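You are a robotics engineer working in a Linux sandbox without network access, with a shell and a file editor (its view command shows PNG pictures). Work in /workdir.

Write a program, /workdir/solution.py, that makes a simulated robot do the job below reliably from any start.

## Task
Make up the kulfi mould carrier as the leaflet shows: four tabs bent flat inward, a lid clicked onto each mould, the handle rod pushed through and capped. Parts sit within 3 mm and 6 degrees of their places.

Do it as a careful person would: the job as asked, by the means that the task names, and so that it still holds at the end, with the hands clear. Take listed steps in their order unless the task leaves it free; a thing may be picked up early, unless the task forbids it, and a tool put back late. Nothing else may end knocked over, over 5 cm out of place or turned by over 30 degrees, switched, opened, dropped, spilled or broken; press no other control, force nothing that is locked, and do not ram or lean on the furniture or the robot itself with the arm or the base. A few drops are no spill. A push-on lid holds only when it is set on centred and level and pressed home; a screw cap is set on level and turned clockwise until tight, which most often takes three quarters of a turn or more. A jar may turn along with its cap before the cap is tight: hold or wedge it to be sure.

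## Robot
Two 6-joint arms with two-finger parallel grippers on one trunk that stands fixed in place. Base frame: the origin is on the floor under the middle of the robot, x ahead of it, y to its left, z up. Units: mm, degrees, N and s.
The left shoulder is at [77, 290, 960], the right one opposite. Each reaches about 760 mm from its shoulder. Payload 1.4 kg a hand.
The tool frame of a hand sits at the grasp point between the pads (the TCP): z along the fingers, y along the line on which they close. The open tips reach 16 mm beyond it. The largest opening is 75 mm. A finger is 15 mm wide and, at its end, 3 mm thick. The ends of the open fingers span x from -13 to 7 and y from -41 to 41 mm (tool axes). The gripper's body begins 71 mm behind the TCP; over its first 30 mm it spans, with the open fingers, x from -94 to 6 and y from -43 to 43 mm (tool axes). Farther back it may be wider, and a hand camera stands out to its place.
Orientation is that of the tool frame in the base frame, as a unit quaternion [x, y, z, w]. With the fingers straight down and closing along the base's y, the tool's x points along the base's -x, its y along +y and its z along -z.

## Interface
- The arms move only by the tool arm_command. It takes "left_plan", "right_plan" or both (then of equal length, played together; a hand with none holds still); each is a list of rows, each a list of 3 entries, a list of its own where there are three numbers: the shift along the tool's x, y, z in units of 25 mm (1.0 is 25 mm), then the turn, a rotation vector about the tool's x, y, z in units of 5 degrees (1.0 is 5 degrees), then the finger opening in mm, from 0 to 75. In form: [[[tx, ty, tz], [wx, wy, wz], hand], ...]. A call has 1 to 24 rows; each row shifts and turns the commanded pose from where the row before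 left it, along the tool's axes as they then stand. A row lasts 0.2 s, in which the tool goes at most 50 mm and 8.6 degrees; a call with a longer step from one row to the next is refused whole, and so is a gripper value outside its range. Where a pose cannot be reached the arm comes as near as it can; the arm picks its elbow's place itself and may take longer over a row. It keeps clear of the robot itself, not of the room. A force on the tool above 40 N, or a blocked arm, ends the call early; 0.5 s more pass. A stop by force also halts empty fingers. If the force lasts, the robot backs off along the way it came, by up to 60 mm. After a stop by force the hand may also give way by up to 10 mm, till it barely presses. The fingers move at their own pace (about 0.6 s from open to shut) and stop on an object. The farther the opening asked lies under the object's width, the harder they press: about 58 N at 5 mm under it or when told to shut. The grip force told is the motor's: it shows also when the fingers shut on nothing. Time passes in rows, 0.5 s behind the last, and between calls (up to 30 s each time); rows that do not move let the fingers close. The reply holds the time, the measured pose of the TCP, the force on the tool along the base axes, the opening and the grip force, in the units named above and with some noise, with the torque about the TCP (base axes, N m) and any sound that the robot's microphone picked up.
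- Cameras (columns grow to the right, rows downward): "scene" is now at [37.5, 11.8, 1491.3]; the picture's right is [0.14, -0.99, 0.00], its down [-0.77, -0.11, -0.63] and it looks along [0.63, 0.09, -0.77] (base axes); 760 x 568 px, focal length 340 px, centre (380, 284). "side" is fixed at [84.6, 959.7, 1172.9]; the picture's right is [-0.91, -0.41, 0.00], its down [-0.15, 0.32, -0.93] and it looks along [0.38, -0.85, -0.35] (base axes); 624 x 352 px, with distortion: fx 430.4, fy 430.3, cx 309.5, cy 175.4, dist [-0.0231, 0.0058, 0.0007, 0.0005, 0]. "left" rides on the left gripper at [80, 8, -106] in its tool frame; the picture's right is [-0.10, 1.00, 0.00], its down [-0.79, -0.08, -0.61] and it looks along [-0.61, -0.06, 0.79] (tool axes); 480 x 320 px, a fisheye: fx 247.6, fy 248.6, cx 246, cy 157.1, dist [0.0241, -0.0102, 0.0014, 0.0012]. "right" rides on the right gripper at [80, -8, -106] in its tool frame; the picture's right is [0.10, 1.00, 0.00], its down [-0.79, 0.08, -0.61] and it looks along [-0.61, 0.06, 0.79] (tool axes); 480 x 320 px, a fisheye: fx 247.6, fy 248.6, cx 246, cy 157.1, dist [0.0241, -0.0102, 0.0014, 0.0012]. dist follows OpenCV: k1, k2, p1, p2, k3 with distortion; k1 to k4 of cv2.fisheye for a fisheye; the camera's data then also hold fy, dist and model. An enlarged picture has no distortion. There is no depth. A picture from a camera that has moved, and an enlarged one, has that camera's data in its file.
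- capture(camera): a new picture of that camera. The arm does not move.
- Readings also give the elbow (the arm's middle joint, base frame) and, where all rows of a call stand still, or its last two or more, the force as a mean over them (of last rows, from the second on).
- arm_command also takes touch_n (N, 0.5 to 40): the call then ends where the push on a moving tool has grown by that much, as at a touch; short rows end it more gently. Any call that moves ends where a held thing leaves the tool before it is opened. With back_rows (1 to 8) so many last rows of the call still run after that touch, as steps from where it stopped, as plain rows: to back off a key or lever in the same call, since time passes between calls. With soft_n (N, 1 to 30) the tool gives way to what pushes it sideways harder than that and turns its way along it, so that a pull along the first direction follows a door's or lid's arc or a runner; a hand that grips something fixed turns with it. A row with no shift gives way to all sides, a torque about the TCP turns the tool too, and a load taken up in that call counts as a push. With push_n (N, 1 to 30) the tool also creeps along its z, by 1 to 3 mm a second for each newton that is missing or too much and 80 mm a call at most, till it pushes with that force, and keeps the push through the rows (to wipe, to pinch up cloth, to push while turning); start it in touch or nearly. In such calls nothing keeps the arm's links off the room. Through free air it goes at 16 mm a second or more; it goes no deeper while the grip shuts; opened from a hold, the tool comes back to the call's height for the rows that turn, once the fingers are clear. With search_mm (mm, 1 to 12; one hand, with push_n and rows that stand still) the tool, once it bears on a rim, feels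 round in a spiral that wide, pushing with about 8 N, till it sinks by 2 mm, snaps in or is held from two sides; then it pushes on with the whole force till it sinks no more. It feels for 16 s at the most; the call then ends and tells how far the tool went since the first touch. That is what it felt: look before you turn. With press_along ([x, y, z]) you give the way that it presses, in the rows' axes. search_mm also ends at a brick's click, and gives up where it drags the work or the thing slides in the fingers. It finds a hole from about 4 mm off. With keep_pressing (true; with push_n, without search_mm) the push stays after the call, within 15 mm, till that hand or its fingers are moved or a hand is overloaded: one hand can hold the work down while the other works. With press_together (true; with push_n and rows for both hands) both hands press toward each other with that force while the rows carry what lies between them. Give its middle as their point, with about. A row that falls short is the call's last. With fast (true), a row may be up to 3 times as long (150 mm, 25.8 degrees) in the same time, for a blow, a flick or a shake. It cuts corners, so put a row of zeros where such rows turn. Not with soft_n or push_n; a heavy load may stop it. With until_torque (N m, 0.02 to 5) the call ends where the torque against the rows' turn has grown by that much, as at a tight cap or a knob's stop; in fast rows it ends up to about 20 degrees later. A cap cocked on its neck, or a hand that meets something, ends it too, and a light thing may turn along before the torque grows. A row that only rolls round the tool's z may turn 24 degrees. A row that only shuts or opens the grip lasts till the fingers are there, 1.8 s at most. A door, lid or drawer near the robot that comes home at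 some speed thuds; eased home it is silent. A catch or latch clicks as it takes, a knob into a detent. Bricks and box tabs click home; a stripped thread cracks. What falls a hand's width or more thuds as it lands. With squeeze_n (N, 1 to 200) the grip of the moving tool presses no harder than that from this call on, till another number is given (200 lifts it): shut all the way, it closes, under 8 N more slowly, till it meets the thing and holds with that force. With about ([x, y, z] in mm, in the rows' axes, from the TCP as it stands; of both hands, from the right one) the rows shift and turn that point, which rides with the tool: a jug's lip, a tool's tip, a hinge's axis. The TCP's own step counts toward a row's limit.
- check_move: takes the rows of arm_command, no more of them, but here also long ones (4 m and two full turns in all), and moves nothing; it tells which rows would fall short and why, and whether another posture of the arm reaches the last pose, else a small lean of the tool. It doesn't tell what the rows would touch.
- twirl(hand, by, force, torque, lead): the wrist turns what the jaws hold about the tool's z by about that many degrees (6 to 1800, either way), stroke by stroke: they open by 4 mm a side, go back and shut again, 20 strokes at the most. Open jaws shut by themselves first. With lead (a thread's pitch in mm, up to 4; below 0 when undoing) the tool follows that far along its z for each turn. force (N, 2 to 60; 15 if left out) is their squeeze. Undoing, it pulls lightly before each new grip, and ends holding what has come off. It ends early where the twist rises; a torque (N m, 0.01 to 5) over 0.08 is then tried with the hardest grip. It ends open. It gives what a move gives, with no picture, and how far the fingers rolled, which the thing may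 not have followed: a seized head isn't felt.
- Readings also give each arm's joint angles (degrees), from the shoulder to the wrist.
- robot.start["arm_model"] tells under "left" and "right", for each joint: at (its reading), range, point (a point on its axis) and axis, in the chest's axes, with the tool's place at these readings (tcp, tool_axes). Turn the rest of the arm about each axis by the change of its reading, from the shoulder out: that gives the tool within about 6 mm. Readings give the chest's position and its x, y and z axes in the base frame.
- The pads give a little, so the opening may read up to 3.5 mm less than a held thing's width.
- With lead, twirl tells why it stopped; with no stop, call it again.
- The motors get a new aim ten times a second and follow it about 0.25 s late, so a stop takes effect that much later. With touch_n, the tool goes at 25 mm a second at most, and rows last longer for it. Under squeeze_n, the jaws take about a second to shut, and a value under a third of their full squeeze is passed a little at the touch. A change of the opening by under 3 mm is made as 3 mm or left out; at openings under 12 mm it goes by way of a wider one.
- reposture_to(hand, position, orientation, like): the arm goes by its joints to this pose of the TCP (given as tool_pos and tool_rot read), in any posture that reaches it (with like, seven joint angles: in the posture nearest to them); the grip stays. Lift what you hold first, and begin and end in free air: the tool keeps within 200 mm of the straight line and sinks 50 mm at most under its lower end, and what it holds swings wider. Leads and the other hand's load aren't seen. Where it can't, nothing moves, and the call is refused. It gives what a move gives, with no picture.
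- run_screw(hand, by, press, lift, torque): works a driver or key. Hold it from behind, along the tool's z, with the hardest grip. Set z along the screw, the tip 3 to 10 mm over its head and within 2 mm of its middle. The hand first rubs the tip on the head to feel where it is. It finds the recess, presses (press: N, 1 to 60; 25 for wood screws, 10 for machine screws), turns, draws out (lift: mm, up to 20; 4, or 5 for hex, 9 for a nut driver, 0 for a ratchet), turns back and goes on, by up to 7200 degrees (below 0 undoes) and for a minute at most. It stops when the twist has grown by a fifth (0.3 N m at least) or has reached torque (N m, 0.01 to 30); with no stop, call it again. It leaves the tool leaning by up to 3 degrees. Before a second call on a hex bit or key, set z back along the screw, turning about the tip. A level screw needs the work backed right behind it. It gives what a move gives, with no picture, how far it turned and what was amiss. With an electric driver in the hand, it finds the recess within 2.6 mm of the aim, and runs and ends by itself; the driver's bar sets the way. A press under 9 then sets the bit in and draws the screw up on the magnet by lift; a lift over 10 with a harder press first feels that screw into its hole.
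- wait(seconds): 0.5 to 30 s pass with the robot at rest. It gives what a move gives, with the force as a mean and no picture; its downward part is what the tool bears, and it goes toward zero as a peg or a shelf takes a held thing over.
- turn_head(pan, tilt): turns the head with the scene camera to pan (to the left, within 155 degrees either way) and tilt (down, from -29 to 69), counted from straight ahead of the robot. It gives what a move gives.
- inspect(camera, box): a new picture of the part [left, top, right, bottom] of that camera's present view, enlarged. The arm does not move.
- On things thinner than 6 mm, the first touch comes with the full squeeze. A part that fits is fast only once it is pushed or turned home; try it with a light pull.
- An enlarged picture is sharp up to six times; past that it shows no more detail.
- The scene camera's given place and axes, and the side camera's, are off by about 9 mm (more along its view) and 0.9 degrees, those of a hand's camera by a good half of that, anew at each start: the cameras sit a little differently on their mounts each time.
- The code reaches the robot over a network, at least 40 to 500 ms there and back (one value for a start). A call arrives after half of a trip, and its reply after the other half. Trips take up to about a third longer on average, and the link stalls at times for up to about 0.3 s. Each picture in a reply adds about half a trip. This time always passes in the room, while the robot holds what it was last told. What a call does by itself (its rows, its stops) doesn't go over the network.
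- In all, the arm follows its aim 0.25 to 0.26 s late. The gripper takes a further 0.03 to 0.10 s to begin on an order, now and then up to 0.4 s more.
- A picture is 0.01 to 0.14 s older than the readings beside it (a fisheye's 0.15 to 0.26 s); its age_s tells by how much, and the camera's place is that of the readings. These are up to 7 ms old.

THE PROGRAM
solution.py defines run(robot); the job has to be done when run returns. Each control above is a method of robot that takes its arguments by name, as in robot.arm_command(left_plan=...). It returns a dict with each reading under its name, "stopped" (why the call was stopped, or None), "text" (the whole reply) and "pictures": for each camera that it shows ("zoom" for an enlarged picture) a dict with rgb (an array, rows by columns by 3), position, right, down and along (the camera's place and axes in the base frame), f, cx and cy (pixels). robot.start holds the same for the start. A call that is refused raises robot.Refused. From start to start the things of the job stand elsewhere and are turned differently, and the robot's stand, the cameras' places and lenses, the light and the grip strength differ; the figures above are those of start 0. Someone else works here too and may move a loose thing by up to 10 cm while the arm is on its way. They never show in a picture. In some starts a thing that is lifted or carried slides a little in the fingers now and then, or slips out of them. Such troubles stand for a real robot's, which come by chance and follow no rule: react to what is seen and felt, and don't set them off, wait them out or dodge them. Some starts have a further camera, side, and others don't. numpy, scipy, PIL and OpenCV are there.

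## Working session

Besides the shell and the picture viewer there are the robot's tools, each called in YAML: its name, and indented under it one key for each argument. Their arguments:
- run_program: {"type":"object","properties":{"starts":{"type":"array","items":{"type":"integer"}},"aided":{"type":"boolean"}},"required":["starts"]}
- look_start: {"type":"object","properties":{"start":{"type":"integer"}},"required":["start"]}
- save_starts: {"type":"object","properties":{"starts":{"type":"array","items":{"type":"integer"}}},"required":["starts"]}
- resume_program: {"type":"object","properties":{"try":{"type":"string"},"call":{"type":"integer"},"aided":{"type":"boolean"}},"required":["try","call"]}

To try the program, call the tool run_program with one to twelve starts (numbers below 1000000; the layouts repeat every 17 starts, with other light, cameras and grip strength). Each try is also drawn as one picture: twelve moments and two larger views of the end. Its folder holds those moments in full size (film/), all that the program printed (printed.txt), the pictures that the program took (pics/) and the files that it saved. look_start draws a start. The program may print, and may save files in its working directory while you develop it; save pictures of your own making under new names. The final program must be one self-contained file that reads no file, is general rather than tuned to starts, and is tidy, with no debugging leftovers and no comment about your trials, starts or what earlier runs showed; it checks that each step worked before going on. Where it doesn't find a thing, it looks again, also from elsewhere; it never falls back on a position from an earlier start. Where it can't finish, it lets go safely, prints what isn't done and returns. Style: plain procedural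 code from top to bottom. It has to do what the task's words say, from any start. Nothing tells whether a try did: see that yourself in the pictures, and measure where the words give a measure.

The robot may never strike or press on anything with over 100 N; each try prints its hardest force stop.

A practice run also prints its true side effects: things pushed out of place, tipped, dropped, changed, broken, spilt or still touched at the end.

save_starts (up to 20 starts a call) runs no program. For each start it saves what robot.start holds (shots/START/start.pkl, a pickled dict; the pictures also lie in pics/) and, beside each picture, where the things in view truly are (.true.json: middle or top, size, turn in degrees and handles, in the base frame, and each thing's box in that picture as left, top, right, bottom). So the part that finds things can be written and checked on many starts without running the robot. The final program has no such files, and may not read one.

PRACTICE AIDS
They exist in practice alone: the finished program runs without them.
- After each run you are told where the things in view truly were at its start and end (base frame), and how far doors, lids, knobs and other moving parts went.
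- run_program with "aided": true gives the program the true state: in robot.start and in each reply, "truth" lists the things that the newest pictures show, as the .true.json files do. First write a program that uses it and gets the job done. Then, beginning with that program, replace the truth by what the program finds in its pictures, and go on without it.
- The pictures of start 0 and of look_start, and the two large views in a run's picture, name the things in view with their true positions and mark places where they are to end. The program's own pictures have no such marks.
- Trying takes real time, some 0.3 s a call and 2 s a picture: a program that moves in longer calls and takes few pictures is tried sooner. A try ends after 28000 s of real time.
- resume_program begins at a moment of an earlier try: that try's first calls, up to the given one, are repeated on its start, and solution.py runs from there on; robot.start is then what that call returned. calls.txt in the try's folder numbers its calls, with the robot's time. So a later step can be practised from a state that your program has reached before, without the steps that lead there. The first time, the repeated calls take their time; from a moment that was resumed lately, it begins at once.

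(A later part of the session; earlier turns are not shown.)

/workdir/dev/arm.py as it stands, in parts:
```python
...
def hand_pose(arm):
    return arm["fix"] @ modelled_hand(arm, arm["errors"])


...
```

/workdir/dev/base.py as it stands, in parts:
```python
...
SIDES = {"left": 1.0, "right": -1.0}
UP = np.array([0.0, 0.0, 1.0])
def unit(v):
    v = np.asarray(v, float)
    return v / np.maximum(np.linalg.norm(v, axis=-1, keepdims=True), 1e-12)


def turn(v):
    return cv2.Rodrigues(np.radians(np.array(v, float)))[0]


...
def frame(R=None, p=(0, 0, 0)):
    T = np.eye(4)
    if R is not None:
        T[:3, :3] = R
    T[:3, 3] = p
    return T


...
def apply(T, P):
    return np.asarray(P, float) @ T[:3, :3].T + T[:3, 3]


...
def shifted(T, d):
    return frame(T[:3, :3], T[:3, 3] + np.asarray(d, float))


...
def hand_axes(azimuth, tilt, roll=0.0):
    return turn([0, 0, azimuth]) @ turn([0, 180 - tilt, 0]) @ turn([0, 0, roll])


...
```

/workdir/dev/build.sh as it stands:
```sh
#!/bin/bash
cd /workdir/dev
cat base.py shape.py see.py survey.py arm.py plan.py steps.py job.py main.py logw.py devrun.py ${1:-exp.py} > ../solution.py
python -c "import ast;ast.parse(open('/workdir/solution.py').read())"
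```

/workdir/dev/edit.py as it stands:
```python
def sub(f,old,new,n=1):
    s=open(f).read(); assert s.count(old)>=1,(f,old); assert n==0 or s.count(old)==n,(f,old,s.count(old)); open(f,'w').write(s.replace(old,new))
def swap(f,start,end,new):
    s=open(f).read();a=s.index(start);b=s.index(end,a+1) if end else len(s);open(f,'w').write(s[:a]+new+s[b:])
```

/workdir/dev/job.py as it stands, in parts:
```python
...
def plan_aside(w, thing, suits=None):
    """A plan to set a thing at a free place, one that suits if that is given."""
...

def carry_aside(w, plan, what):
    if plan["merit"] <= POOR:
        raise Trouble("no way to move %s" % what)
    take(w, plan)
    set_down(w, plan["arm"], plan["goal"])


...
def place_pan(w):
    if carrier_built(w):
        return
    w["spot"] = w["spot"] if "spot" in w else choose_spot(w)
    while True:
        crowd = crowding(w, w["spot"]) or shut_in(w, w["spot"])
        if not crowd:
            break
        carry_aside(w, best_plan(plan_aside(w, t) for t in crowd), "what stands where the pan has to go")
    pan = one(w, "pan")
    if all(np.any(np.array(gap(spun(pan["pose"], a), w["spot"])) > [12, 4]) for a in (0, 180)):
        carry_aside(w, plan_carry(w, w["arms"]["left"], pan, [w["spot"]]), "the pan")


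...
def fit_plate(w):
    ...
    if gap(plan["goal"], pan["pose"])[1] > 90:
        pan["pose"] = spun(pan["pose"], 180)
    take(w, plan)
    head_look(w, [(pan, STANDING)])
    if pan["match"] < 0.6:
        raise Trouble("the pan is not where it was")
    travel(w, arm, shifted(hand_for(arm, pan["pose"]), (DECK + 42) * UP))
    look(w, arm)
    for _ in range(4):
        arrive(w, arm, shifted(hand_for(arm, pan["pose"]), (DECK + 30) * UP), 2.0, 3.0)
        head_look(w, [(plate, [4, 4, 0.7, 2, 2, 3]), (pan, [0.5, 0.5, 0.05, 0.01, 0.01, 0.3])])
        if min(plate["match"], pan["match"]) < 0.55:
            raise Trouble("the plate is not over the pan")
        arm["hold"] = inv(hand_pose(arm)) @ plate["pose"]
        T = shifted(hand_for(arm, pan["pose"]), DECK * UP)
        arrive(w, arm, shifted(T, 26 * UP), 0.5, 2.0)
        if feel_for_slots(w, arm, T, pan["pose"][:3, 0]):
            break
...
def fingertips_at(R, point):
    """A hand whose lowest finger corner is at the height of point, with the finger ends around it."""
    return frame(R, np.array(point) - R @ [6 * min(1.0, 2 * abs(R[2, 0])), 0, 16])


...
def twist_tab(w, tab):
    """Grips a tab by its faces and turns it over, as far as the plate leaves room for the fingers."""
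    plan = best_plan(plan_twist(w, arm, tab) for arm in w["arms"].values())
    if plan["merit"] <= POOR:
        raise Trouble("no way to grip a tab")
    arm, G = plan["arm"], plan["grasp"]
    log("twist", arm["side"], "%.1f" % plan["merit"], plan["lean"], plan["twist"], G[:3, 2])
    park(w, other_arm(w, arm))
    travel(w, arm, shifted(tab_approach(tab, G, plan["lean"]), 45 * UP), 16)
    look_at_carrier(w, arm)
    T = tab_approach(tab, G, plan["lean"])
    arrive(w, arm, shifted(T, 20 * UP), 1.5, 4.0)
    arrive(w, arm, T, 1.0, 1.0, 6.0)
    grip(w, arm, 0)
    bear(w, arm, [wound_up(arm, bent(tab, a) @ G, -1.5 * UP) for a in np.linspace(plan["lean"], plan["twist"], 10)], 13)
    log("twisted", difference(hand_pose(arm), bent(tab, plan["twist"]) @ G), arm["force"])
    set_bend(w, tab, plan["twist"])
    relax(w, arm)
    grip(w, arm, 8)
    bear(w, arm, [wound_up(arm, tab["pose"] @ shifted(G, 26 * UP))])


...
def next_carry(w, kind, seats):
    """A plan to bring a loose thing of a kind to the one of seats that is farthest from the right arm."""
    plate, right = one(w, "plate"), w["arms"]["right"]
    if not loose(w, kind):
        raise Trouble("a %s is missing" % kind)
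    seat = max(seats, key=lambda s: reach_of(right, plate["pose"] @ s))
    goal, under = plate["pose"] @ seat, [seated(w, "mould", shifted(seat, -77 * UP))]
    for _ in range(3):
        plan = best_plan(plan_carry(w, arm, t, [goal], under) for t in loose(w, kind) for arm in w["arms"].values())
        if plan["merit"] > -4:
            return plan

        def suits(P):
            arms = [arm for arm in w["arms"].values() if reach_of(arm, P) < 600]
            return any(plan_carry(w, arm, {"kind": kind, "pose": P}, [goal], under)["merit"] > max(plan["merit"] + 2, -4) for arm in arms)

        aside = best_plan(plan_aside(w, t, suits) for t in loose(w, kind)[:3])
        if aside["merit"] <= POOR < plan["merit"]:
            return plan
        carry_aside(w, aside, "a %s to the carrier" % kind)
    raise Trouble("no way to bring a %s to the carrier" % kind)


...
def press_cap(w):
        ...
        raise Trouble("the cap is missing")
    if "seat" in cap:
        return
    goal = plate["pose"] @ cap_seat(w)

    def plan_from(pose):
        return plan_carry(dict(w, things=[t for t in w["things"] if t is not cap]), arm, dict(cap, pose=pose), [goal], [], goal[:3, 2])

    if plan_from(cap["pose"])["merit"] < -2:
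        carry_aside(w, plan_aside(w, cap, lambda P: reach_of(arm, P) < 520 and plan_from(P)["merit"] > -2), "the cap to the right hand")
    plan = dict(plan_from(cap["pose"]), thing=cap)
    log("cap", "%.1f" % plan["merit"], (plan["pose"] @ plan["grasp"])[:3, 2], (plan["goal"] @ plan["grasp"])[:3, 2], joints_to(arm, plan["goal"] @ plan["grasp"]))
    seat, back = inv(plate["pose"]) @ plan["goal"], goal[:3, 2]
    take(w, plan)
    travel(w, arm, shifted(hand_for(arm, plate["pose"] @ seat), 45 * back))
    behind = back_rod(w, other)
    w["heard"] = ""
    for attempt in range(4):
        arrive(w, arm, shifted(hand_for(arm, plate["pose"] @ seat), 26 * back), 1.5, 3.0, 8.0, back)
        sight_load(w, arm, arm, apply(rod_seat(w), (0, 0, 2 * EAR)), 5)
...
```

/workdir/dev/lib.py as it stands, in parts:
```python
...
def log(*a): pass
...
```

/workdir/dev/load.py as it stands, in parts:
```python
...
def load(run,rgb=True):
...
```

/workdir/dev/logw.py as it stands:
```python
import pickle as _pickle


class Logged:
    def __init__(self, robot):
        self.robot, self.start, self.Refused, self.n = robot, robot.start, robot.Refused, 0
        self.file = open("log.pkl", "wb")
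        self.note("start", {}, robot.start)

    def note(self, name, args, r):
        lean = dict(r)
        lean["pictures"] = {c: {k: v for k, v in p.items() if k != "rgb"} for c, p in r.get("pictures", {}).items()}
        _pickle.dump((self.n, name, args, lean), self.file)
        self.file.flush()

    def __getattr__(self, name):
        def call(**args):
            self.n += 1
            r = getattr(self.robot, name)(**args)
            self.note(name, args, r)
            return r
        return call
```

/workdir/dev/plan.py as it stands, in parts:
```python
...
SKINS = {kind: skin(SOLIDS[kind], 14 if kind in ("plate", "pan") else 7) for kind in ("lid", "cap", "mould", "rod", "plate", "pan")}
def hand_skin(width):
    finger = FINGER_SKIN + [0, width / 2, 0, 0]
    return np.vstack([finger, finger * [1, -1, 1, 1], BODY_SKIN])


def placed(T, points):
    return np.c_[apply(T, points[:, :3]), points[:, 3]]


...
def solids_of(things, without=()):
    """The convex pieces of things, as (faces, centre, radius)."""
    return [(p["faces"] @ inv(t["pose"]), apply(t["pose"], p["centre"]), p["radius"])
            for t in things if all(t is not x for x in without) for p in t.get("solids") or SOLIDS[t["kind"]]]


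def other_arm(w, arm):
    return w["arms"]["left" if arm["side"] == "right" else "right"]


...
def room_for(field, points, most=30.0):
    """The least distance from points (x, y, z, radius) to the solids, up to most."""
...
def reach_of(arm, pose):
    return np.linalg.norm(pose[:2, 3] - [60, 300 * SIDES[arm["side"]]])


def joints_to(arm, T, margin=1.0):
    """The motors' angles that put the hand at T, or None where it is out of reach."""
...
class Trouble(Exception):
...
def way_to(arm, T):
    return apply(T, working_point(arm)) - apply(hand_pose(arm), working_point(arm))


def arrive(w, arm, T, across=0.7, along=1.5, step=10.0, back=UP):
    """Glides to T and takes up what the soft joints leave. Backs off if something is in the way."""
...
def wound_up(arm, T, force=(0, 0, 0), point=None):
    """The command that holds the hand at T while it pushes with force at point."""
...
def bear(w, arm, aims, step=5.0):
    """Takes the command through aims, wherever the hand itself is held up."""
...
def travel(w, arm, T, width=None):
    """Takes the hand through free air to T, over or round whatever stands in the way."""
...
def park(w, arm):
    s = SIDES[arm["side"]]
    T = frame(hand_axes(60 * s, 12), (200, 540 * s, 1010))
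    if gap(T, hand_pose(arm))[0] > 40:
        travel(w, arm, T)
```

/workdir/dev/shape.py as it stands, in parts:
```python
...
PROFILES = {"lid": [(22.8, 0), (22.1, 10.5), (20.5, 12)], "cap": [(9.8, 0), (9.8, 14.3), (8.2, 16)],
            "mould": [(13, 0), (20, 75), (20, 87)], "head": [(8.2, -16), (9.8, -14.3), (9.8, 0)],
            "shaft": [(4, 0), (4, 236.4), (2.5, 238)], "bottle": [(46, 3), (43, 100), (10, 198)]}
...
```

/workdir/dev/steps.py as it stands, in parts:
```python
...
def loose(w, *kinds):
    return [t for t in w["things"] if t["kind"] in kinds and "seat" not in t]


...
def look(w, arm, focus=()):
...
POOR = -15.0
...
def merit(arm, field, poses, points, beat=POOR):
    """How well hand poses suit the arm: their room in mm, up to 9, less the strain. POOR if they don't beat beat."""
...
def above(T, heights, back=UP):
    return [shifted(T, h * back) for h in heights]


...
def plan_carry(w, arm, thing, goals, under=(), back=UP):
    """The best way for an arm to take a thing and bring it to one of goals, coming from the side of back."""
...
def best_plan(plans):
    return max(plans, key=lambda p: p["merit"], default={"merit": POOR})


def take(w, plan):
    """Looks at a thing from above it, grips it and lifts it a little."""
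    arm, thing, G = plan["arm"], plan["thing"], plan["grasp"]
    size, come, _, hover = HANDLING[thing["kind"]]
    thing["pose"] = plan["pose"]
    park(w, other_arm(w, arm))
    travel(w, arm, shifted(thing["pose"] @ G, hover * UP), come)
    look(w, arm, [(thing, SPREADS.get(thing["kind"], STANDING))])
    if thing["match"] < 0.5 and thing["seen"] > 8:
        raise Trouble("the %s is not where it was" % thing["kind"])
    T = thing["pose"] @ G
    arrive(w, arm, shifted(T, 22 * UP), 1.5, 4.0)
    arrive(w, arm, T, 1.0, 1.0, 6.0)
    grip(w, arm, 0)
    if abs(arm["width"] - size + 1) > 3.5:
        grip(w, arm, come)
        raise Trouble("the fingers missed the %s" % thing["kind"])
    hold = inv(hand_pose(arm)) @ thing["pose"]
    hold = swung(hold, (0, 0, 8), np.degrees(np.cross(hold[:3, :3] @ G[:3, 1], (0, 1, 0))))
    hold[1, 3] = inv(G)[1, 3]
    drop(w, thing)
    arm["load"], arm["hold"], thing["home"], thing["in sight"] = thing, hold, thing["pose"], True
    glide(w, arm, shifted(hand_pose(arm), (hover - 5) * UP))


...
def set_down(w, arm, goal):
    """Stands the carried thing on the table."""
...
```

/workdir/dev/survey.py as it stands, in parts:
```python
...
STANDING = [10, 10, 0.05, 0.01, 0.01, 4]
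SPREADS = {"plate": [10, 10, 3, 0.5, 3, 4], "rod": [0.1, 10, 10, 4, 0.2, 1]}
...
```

View /workdir/dev/a.png

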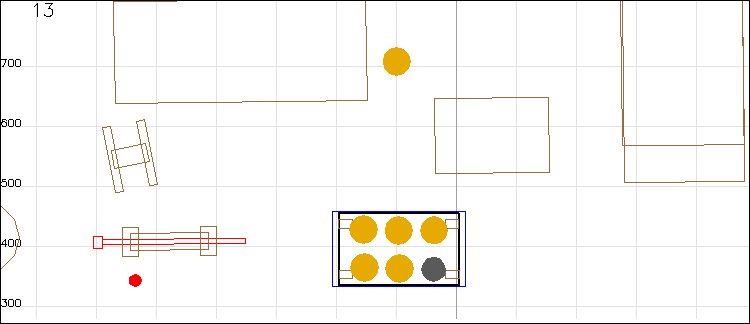

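```bash
cd /workdir/dev; python - <<'E'
from edit import *
sub('job.py','''def carry_aside(w, plan, what):
    if plan["merit"] <= POOR:
        raise Trouble("no way to move %s" % what)
    take(w, plan)
    set_down(w, plan["arm"], plan["goal"])
''','''def plan_drag(w, arm, thing):
    """A way to set the shut fingertips on a lid or cap and draw it toward the arm."""
    field, best, (radius, height) = solids_of(w["things"], [thing]), {"merit": POOR}, PROFILES[thing["kind"]][-1]
    inward = unit(np.r_[np.array([60, 300 * SIDES[arm["side"]]]) - thing["pose"][:2, 3], 0])
    for bearing in (0, -25, 25, -50, 50):
        way = 70 * turn([0, 0, bearing]) @ inward
        if min(room_for(field, placed(shifted(thing["pose"], t * way), SKINS[thing["kind"]])) for t in (0.25, 0.5, 0.75, 1)) > 6:
            for swing, tilt, roll in [(a, t, r) for t in (30, 40, 48, 55, 62) for a in range(-40, 41, 10) for r in (0, -45, 45, -90, 90)]:
                R = hand_axes(np.degrees(np.arctan2(-inward[1], -inward[0])) + swing, tilt, roll)
                T = fingertips_at(R, apply(thing["pose"], (0, 0, height)) + 0.4 * radius * inward)
                poses = above(T, (0, 45)) + [shifted(T, way / 2)] + above(shifted(T, way), (0, 45))
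                score = merit(arm, field, poses, hand_skin(0), best["merit"] + 0.3)
                best = {"merit": score, "arm": arm, "thing": thing, "pose": T, "way": way} if score > best["merit"] else best
    return best


def drag_nearer(w, plan):
    arm, thing, G = plan["arm"], plan["thing"], (plan["pose"] - plan["thing"]["pose"])[:3, 3]
    log("DRAG", arm["side"], "%.1f" % plan["merit"], thing["pose"][:3, 3], plan["way"], plan["pose"][:3, 2], plan["pose"][:3, 0])
    hover_over(w, arm, thing, shifted(plan["pose"], 45 * UP), 0)
    T = frame(plan["pose"][:3, :3], thing["pose"][:3, 3] + G)
    arrive(w, arm, shifted(T, 9 * UP), 1.5, 2.0)
    force = 1.5 * unit(plan["way"]) - 4 * UP
    bear(w, arm, [wound_up(arm, T, -4 * UP)] + [wound_up(arm, shifted(T, t * plan["way"]), force) for t in (0.3, 0.6, 1)])
    log("dragged", way_to(arm, T))
    thing["pose"], thing["doubt"] = shifted(thing["pose"], -way_to(arm, T) * [1, 1, 0]), 6
    arm["hover"] = None
    bear(w, arm, [wound_up(arm, hand_pose(arm)), wound_up(arm, shifted(hand_pose(arm), 45 * UP))], 10.0)


def clear_away(w, things, suits=None):
    """Sets one of things at a free place that suits, or else draws one to where it can be taken. Returns whether it did."""
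    plan = best_plan(plan_aside(w, t, suits) for t in things)
    if plan["merit"] > POOR:
        take(w, plan)
        set_down(w, plan["arm"], plan["goal"])
        return True
    stuck = [t for t in things if t["kind"] != "mould" and all(plan_carry(w, arm, t, [])["merit"] <= POOR for arm in w["arms"].values())]
    plan = best_plan(plan_drag(w, arm, t) for t in stuck for arm in w["arms"].values())
    if plan["merit"] > POOR:
        drag_nearer(w, plan)
    return plan["merit"] > POOR
''')
sub('job.py','''        carry_aside(w, best_plan(plan_aside(w, t) for t in crowd), "what stands where the pan has to go")
''','''        if not clear_away(w, crowd):
            raise Trouble("no way to move what stands where the pan has to go")
''')
sub('job.py','''        carry_aside(w, plan_carry(w, w["arms"]["left"], pan, [w["spot"]]), "the pan")
''','''        plan = plan_carry(w, w["arms"]["left"], pan, [w["spot"]])
        if plan["merit"] <= POOR:
            raise Trouble("no way to move the pan")
        take(w, plan)
        set_down(w, plan["arm"], plan["goal"])
''')
sub('job.py','''    for _ in range(3):
        plan = best_plan(plan_carry(w, arm, t, [goal], under)''','''    for _ in range(4):
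        plan = best_plan(plan_carry(w, arm, t, [goal], under)''')
sub('job.py','''        aside = best_plan(plan_aside(w, t, suits) for t in loose(w, kind)[:3])
        if aside["merit"] <= POOR < plan["merit"]:
            return plan
        carry_aside(w, aside, "a %s to the carrier" % kind)
    raise Trouble("no way to bring a %s to the carrier" % kind)
''','''        if not clear_away(w, loose(w, kind)[:3], suits):
            if plan["merit"] > POOR:
                return plan
            break
    raise Trouble("no way to bring a %s to the carrier" % kind)
''')
sub('job.py','''    if plan_from(cap["pose"])["merit"] < -2:
        carry_aside(w, plan_aside(w, cap, lambda P: reach_of(arm, P) < 520 and plan_from(P)["merit"] > -2), "the cap to the right hand")
    plan = dict(plan_from(cap["pose"]), thing=cap)
''','''    for _ in range(3):
        if plan_from(cap["pose"])["merit"] < -2:
            clear_away(w, [cap], lambda P: reach_of(arm, P) < 520 and plan_from(P)["merit"] > -2)
    plan = dict(plan_from(cap["pose"]), thing=cap)
    if plan["merit"] <= POOR:
        raise Trouble("no way to bring the cap to the rod")
''')
sub('steps.py','''def take(w, plan):
    """Looks at a thing from above it, grips it and lifts it a little."""
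''','''def hover_over(w, arm, thing, T, width):
    """Brings a hand to T, and finds the thing under it with its camera."""
    park(w, other_arm(w, arm))
    travel(w, arm, T, width)
    look(w, arm, [(thing, SPREADS.get(thing["kind"], STANDING))])
    if thing["match"] < 0.5 and thing["seen"] > 8:
        raise Trouble("the %s is not where it was" % thing["kind"])


def take(w, plan):
    """Looks at a thing from above it, grips it and lifts it a little."""
''')
sub('steps.py','''    park(w, other_arm(w, arm))
    travel(w, arm, shifted(thing["pose"] @ G, hover * UP), come)
    look(w, arm, [(thing, SPREADS.get(thing["kind"], STANDING))])
    if thing["match"] < 0.5 and thing["seen"] > 8:
        raise Trouble("the %s is not where it was" % thing["kind"])
    T = thing''','''    hover_over(w, arm, thing, shifted(thing["pose"] @ G, hover * UP), come)
    T = thing''')
E
cat > t44.py <<'E'
from lib import *
np.set_printoptions(precision=2,suppress=True,linewidth=150)
w=pickle.load(open('/workdir/runs/027_start30/ck_surveyagain_890.80_213.0_188.4.pkl','rb'))
lid=loose(w,'lid')[0]
for arm in w['arms'].values():
    arm['fix']=np.eye(4);t=time.time();p=plan_drag(w,arm,lid);print(time.time()-t,p['merit'],p.get('way'),p.get('pose'))
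    if p['merit']>POOR:
        l2=dict(lid,pose=shifted(lid['pose'],p['way']));w2=dict(w,things=[t for t in w['things'] if t is not lid]);print(plan_carry(w2,arm,l2,[])['merit'],joints_to(arm,p['pose']))
E
python t44.py; grep -n carry_aside *.py; grep CHECK ../runs/027_start30/notes.txt | head -7
```

```text
0.14000749588012695 7.368702000928403 [-69.36  -9.41   0.  ] [[ -0.1    0.74   0.66 690.1 ]
 [  0.85   0.41  -0.34 101.32]
 [ -0.53   0.53  -0.67 785.86]
 [  0.     0.     0.     1.  ]]
5.449480962008961 [ 19.93  71.49  49.18  12.3   82.9  -53.9 ]
0.24135899543762207 -15.0 None None
[25] CHECKPOINT getready 71.40_212.2_192.7
[95] CHECKPOINT placepan 188.10_407.4_189.7
[123] CHECKPOINT fitplate 226.60_399.7_189.6
[229] CHECKPOINT surveyagain 440.30_213.2_190.7
[391] CHECKPOINT setmoulds 697.60_213.0_189.1
[502] CHECKPOINT surveyagain 890.80_213.0_188.4
[508] CHECKPOINT surveyagain 896.00_213.0_188.4
```

```bash
cd /workdir/dev; ./build.sh
```

```text
(no output)
```

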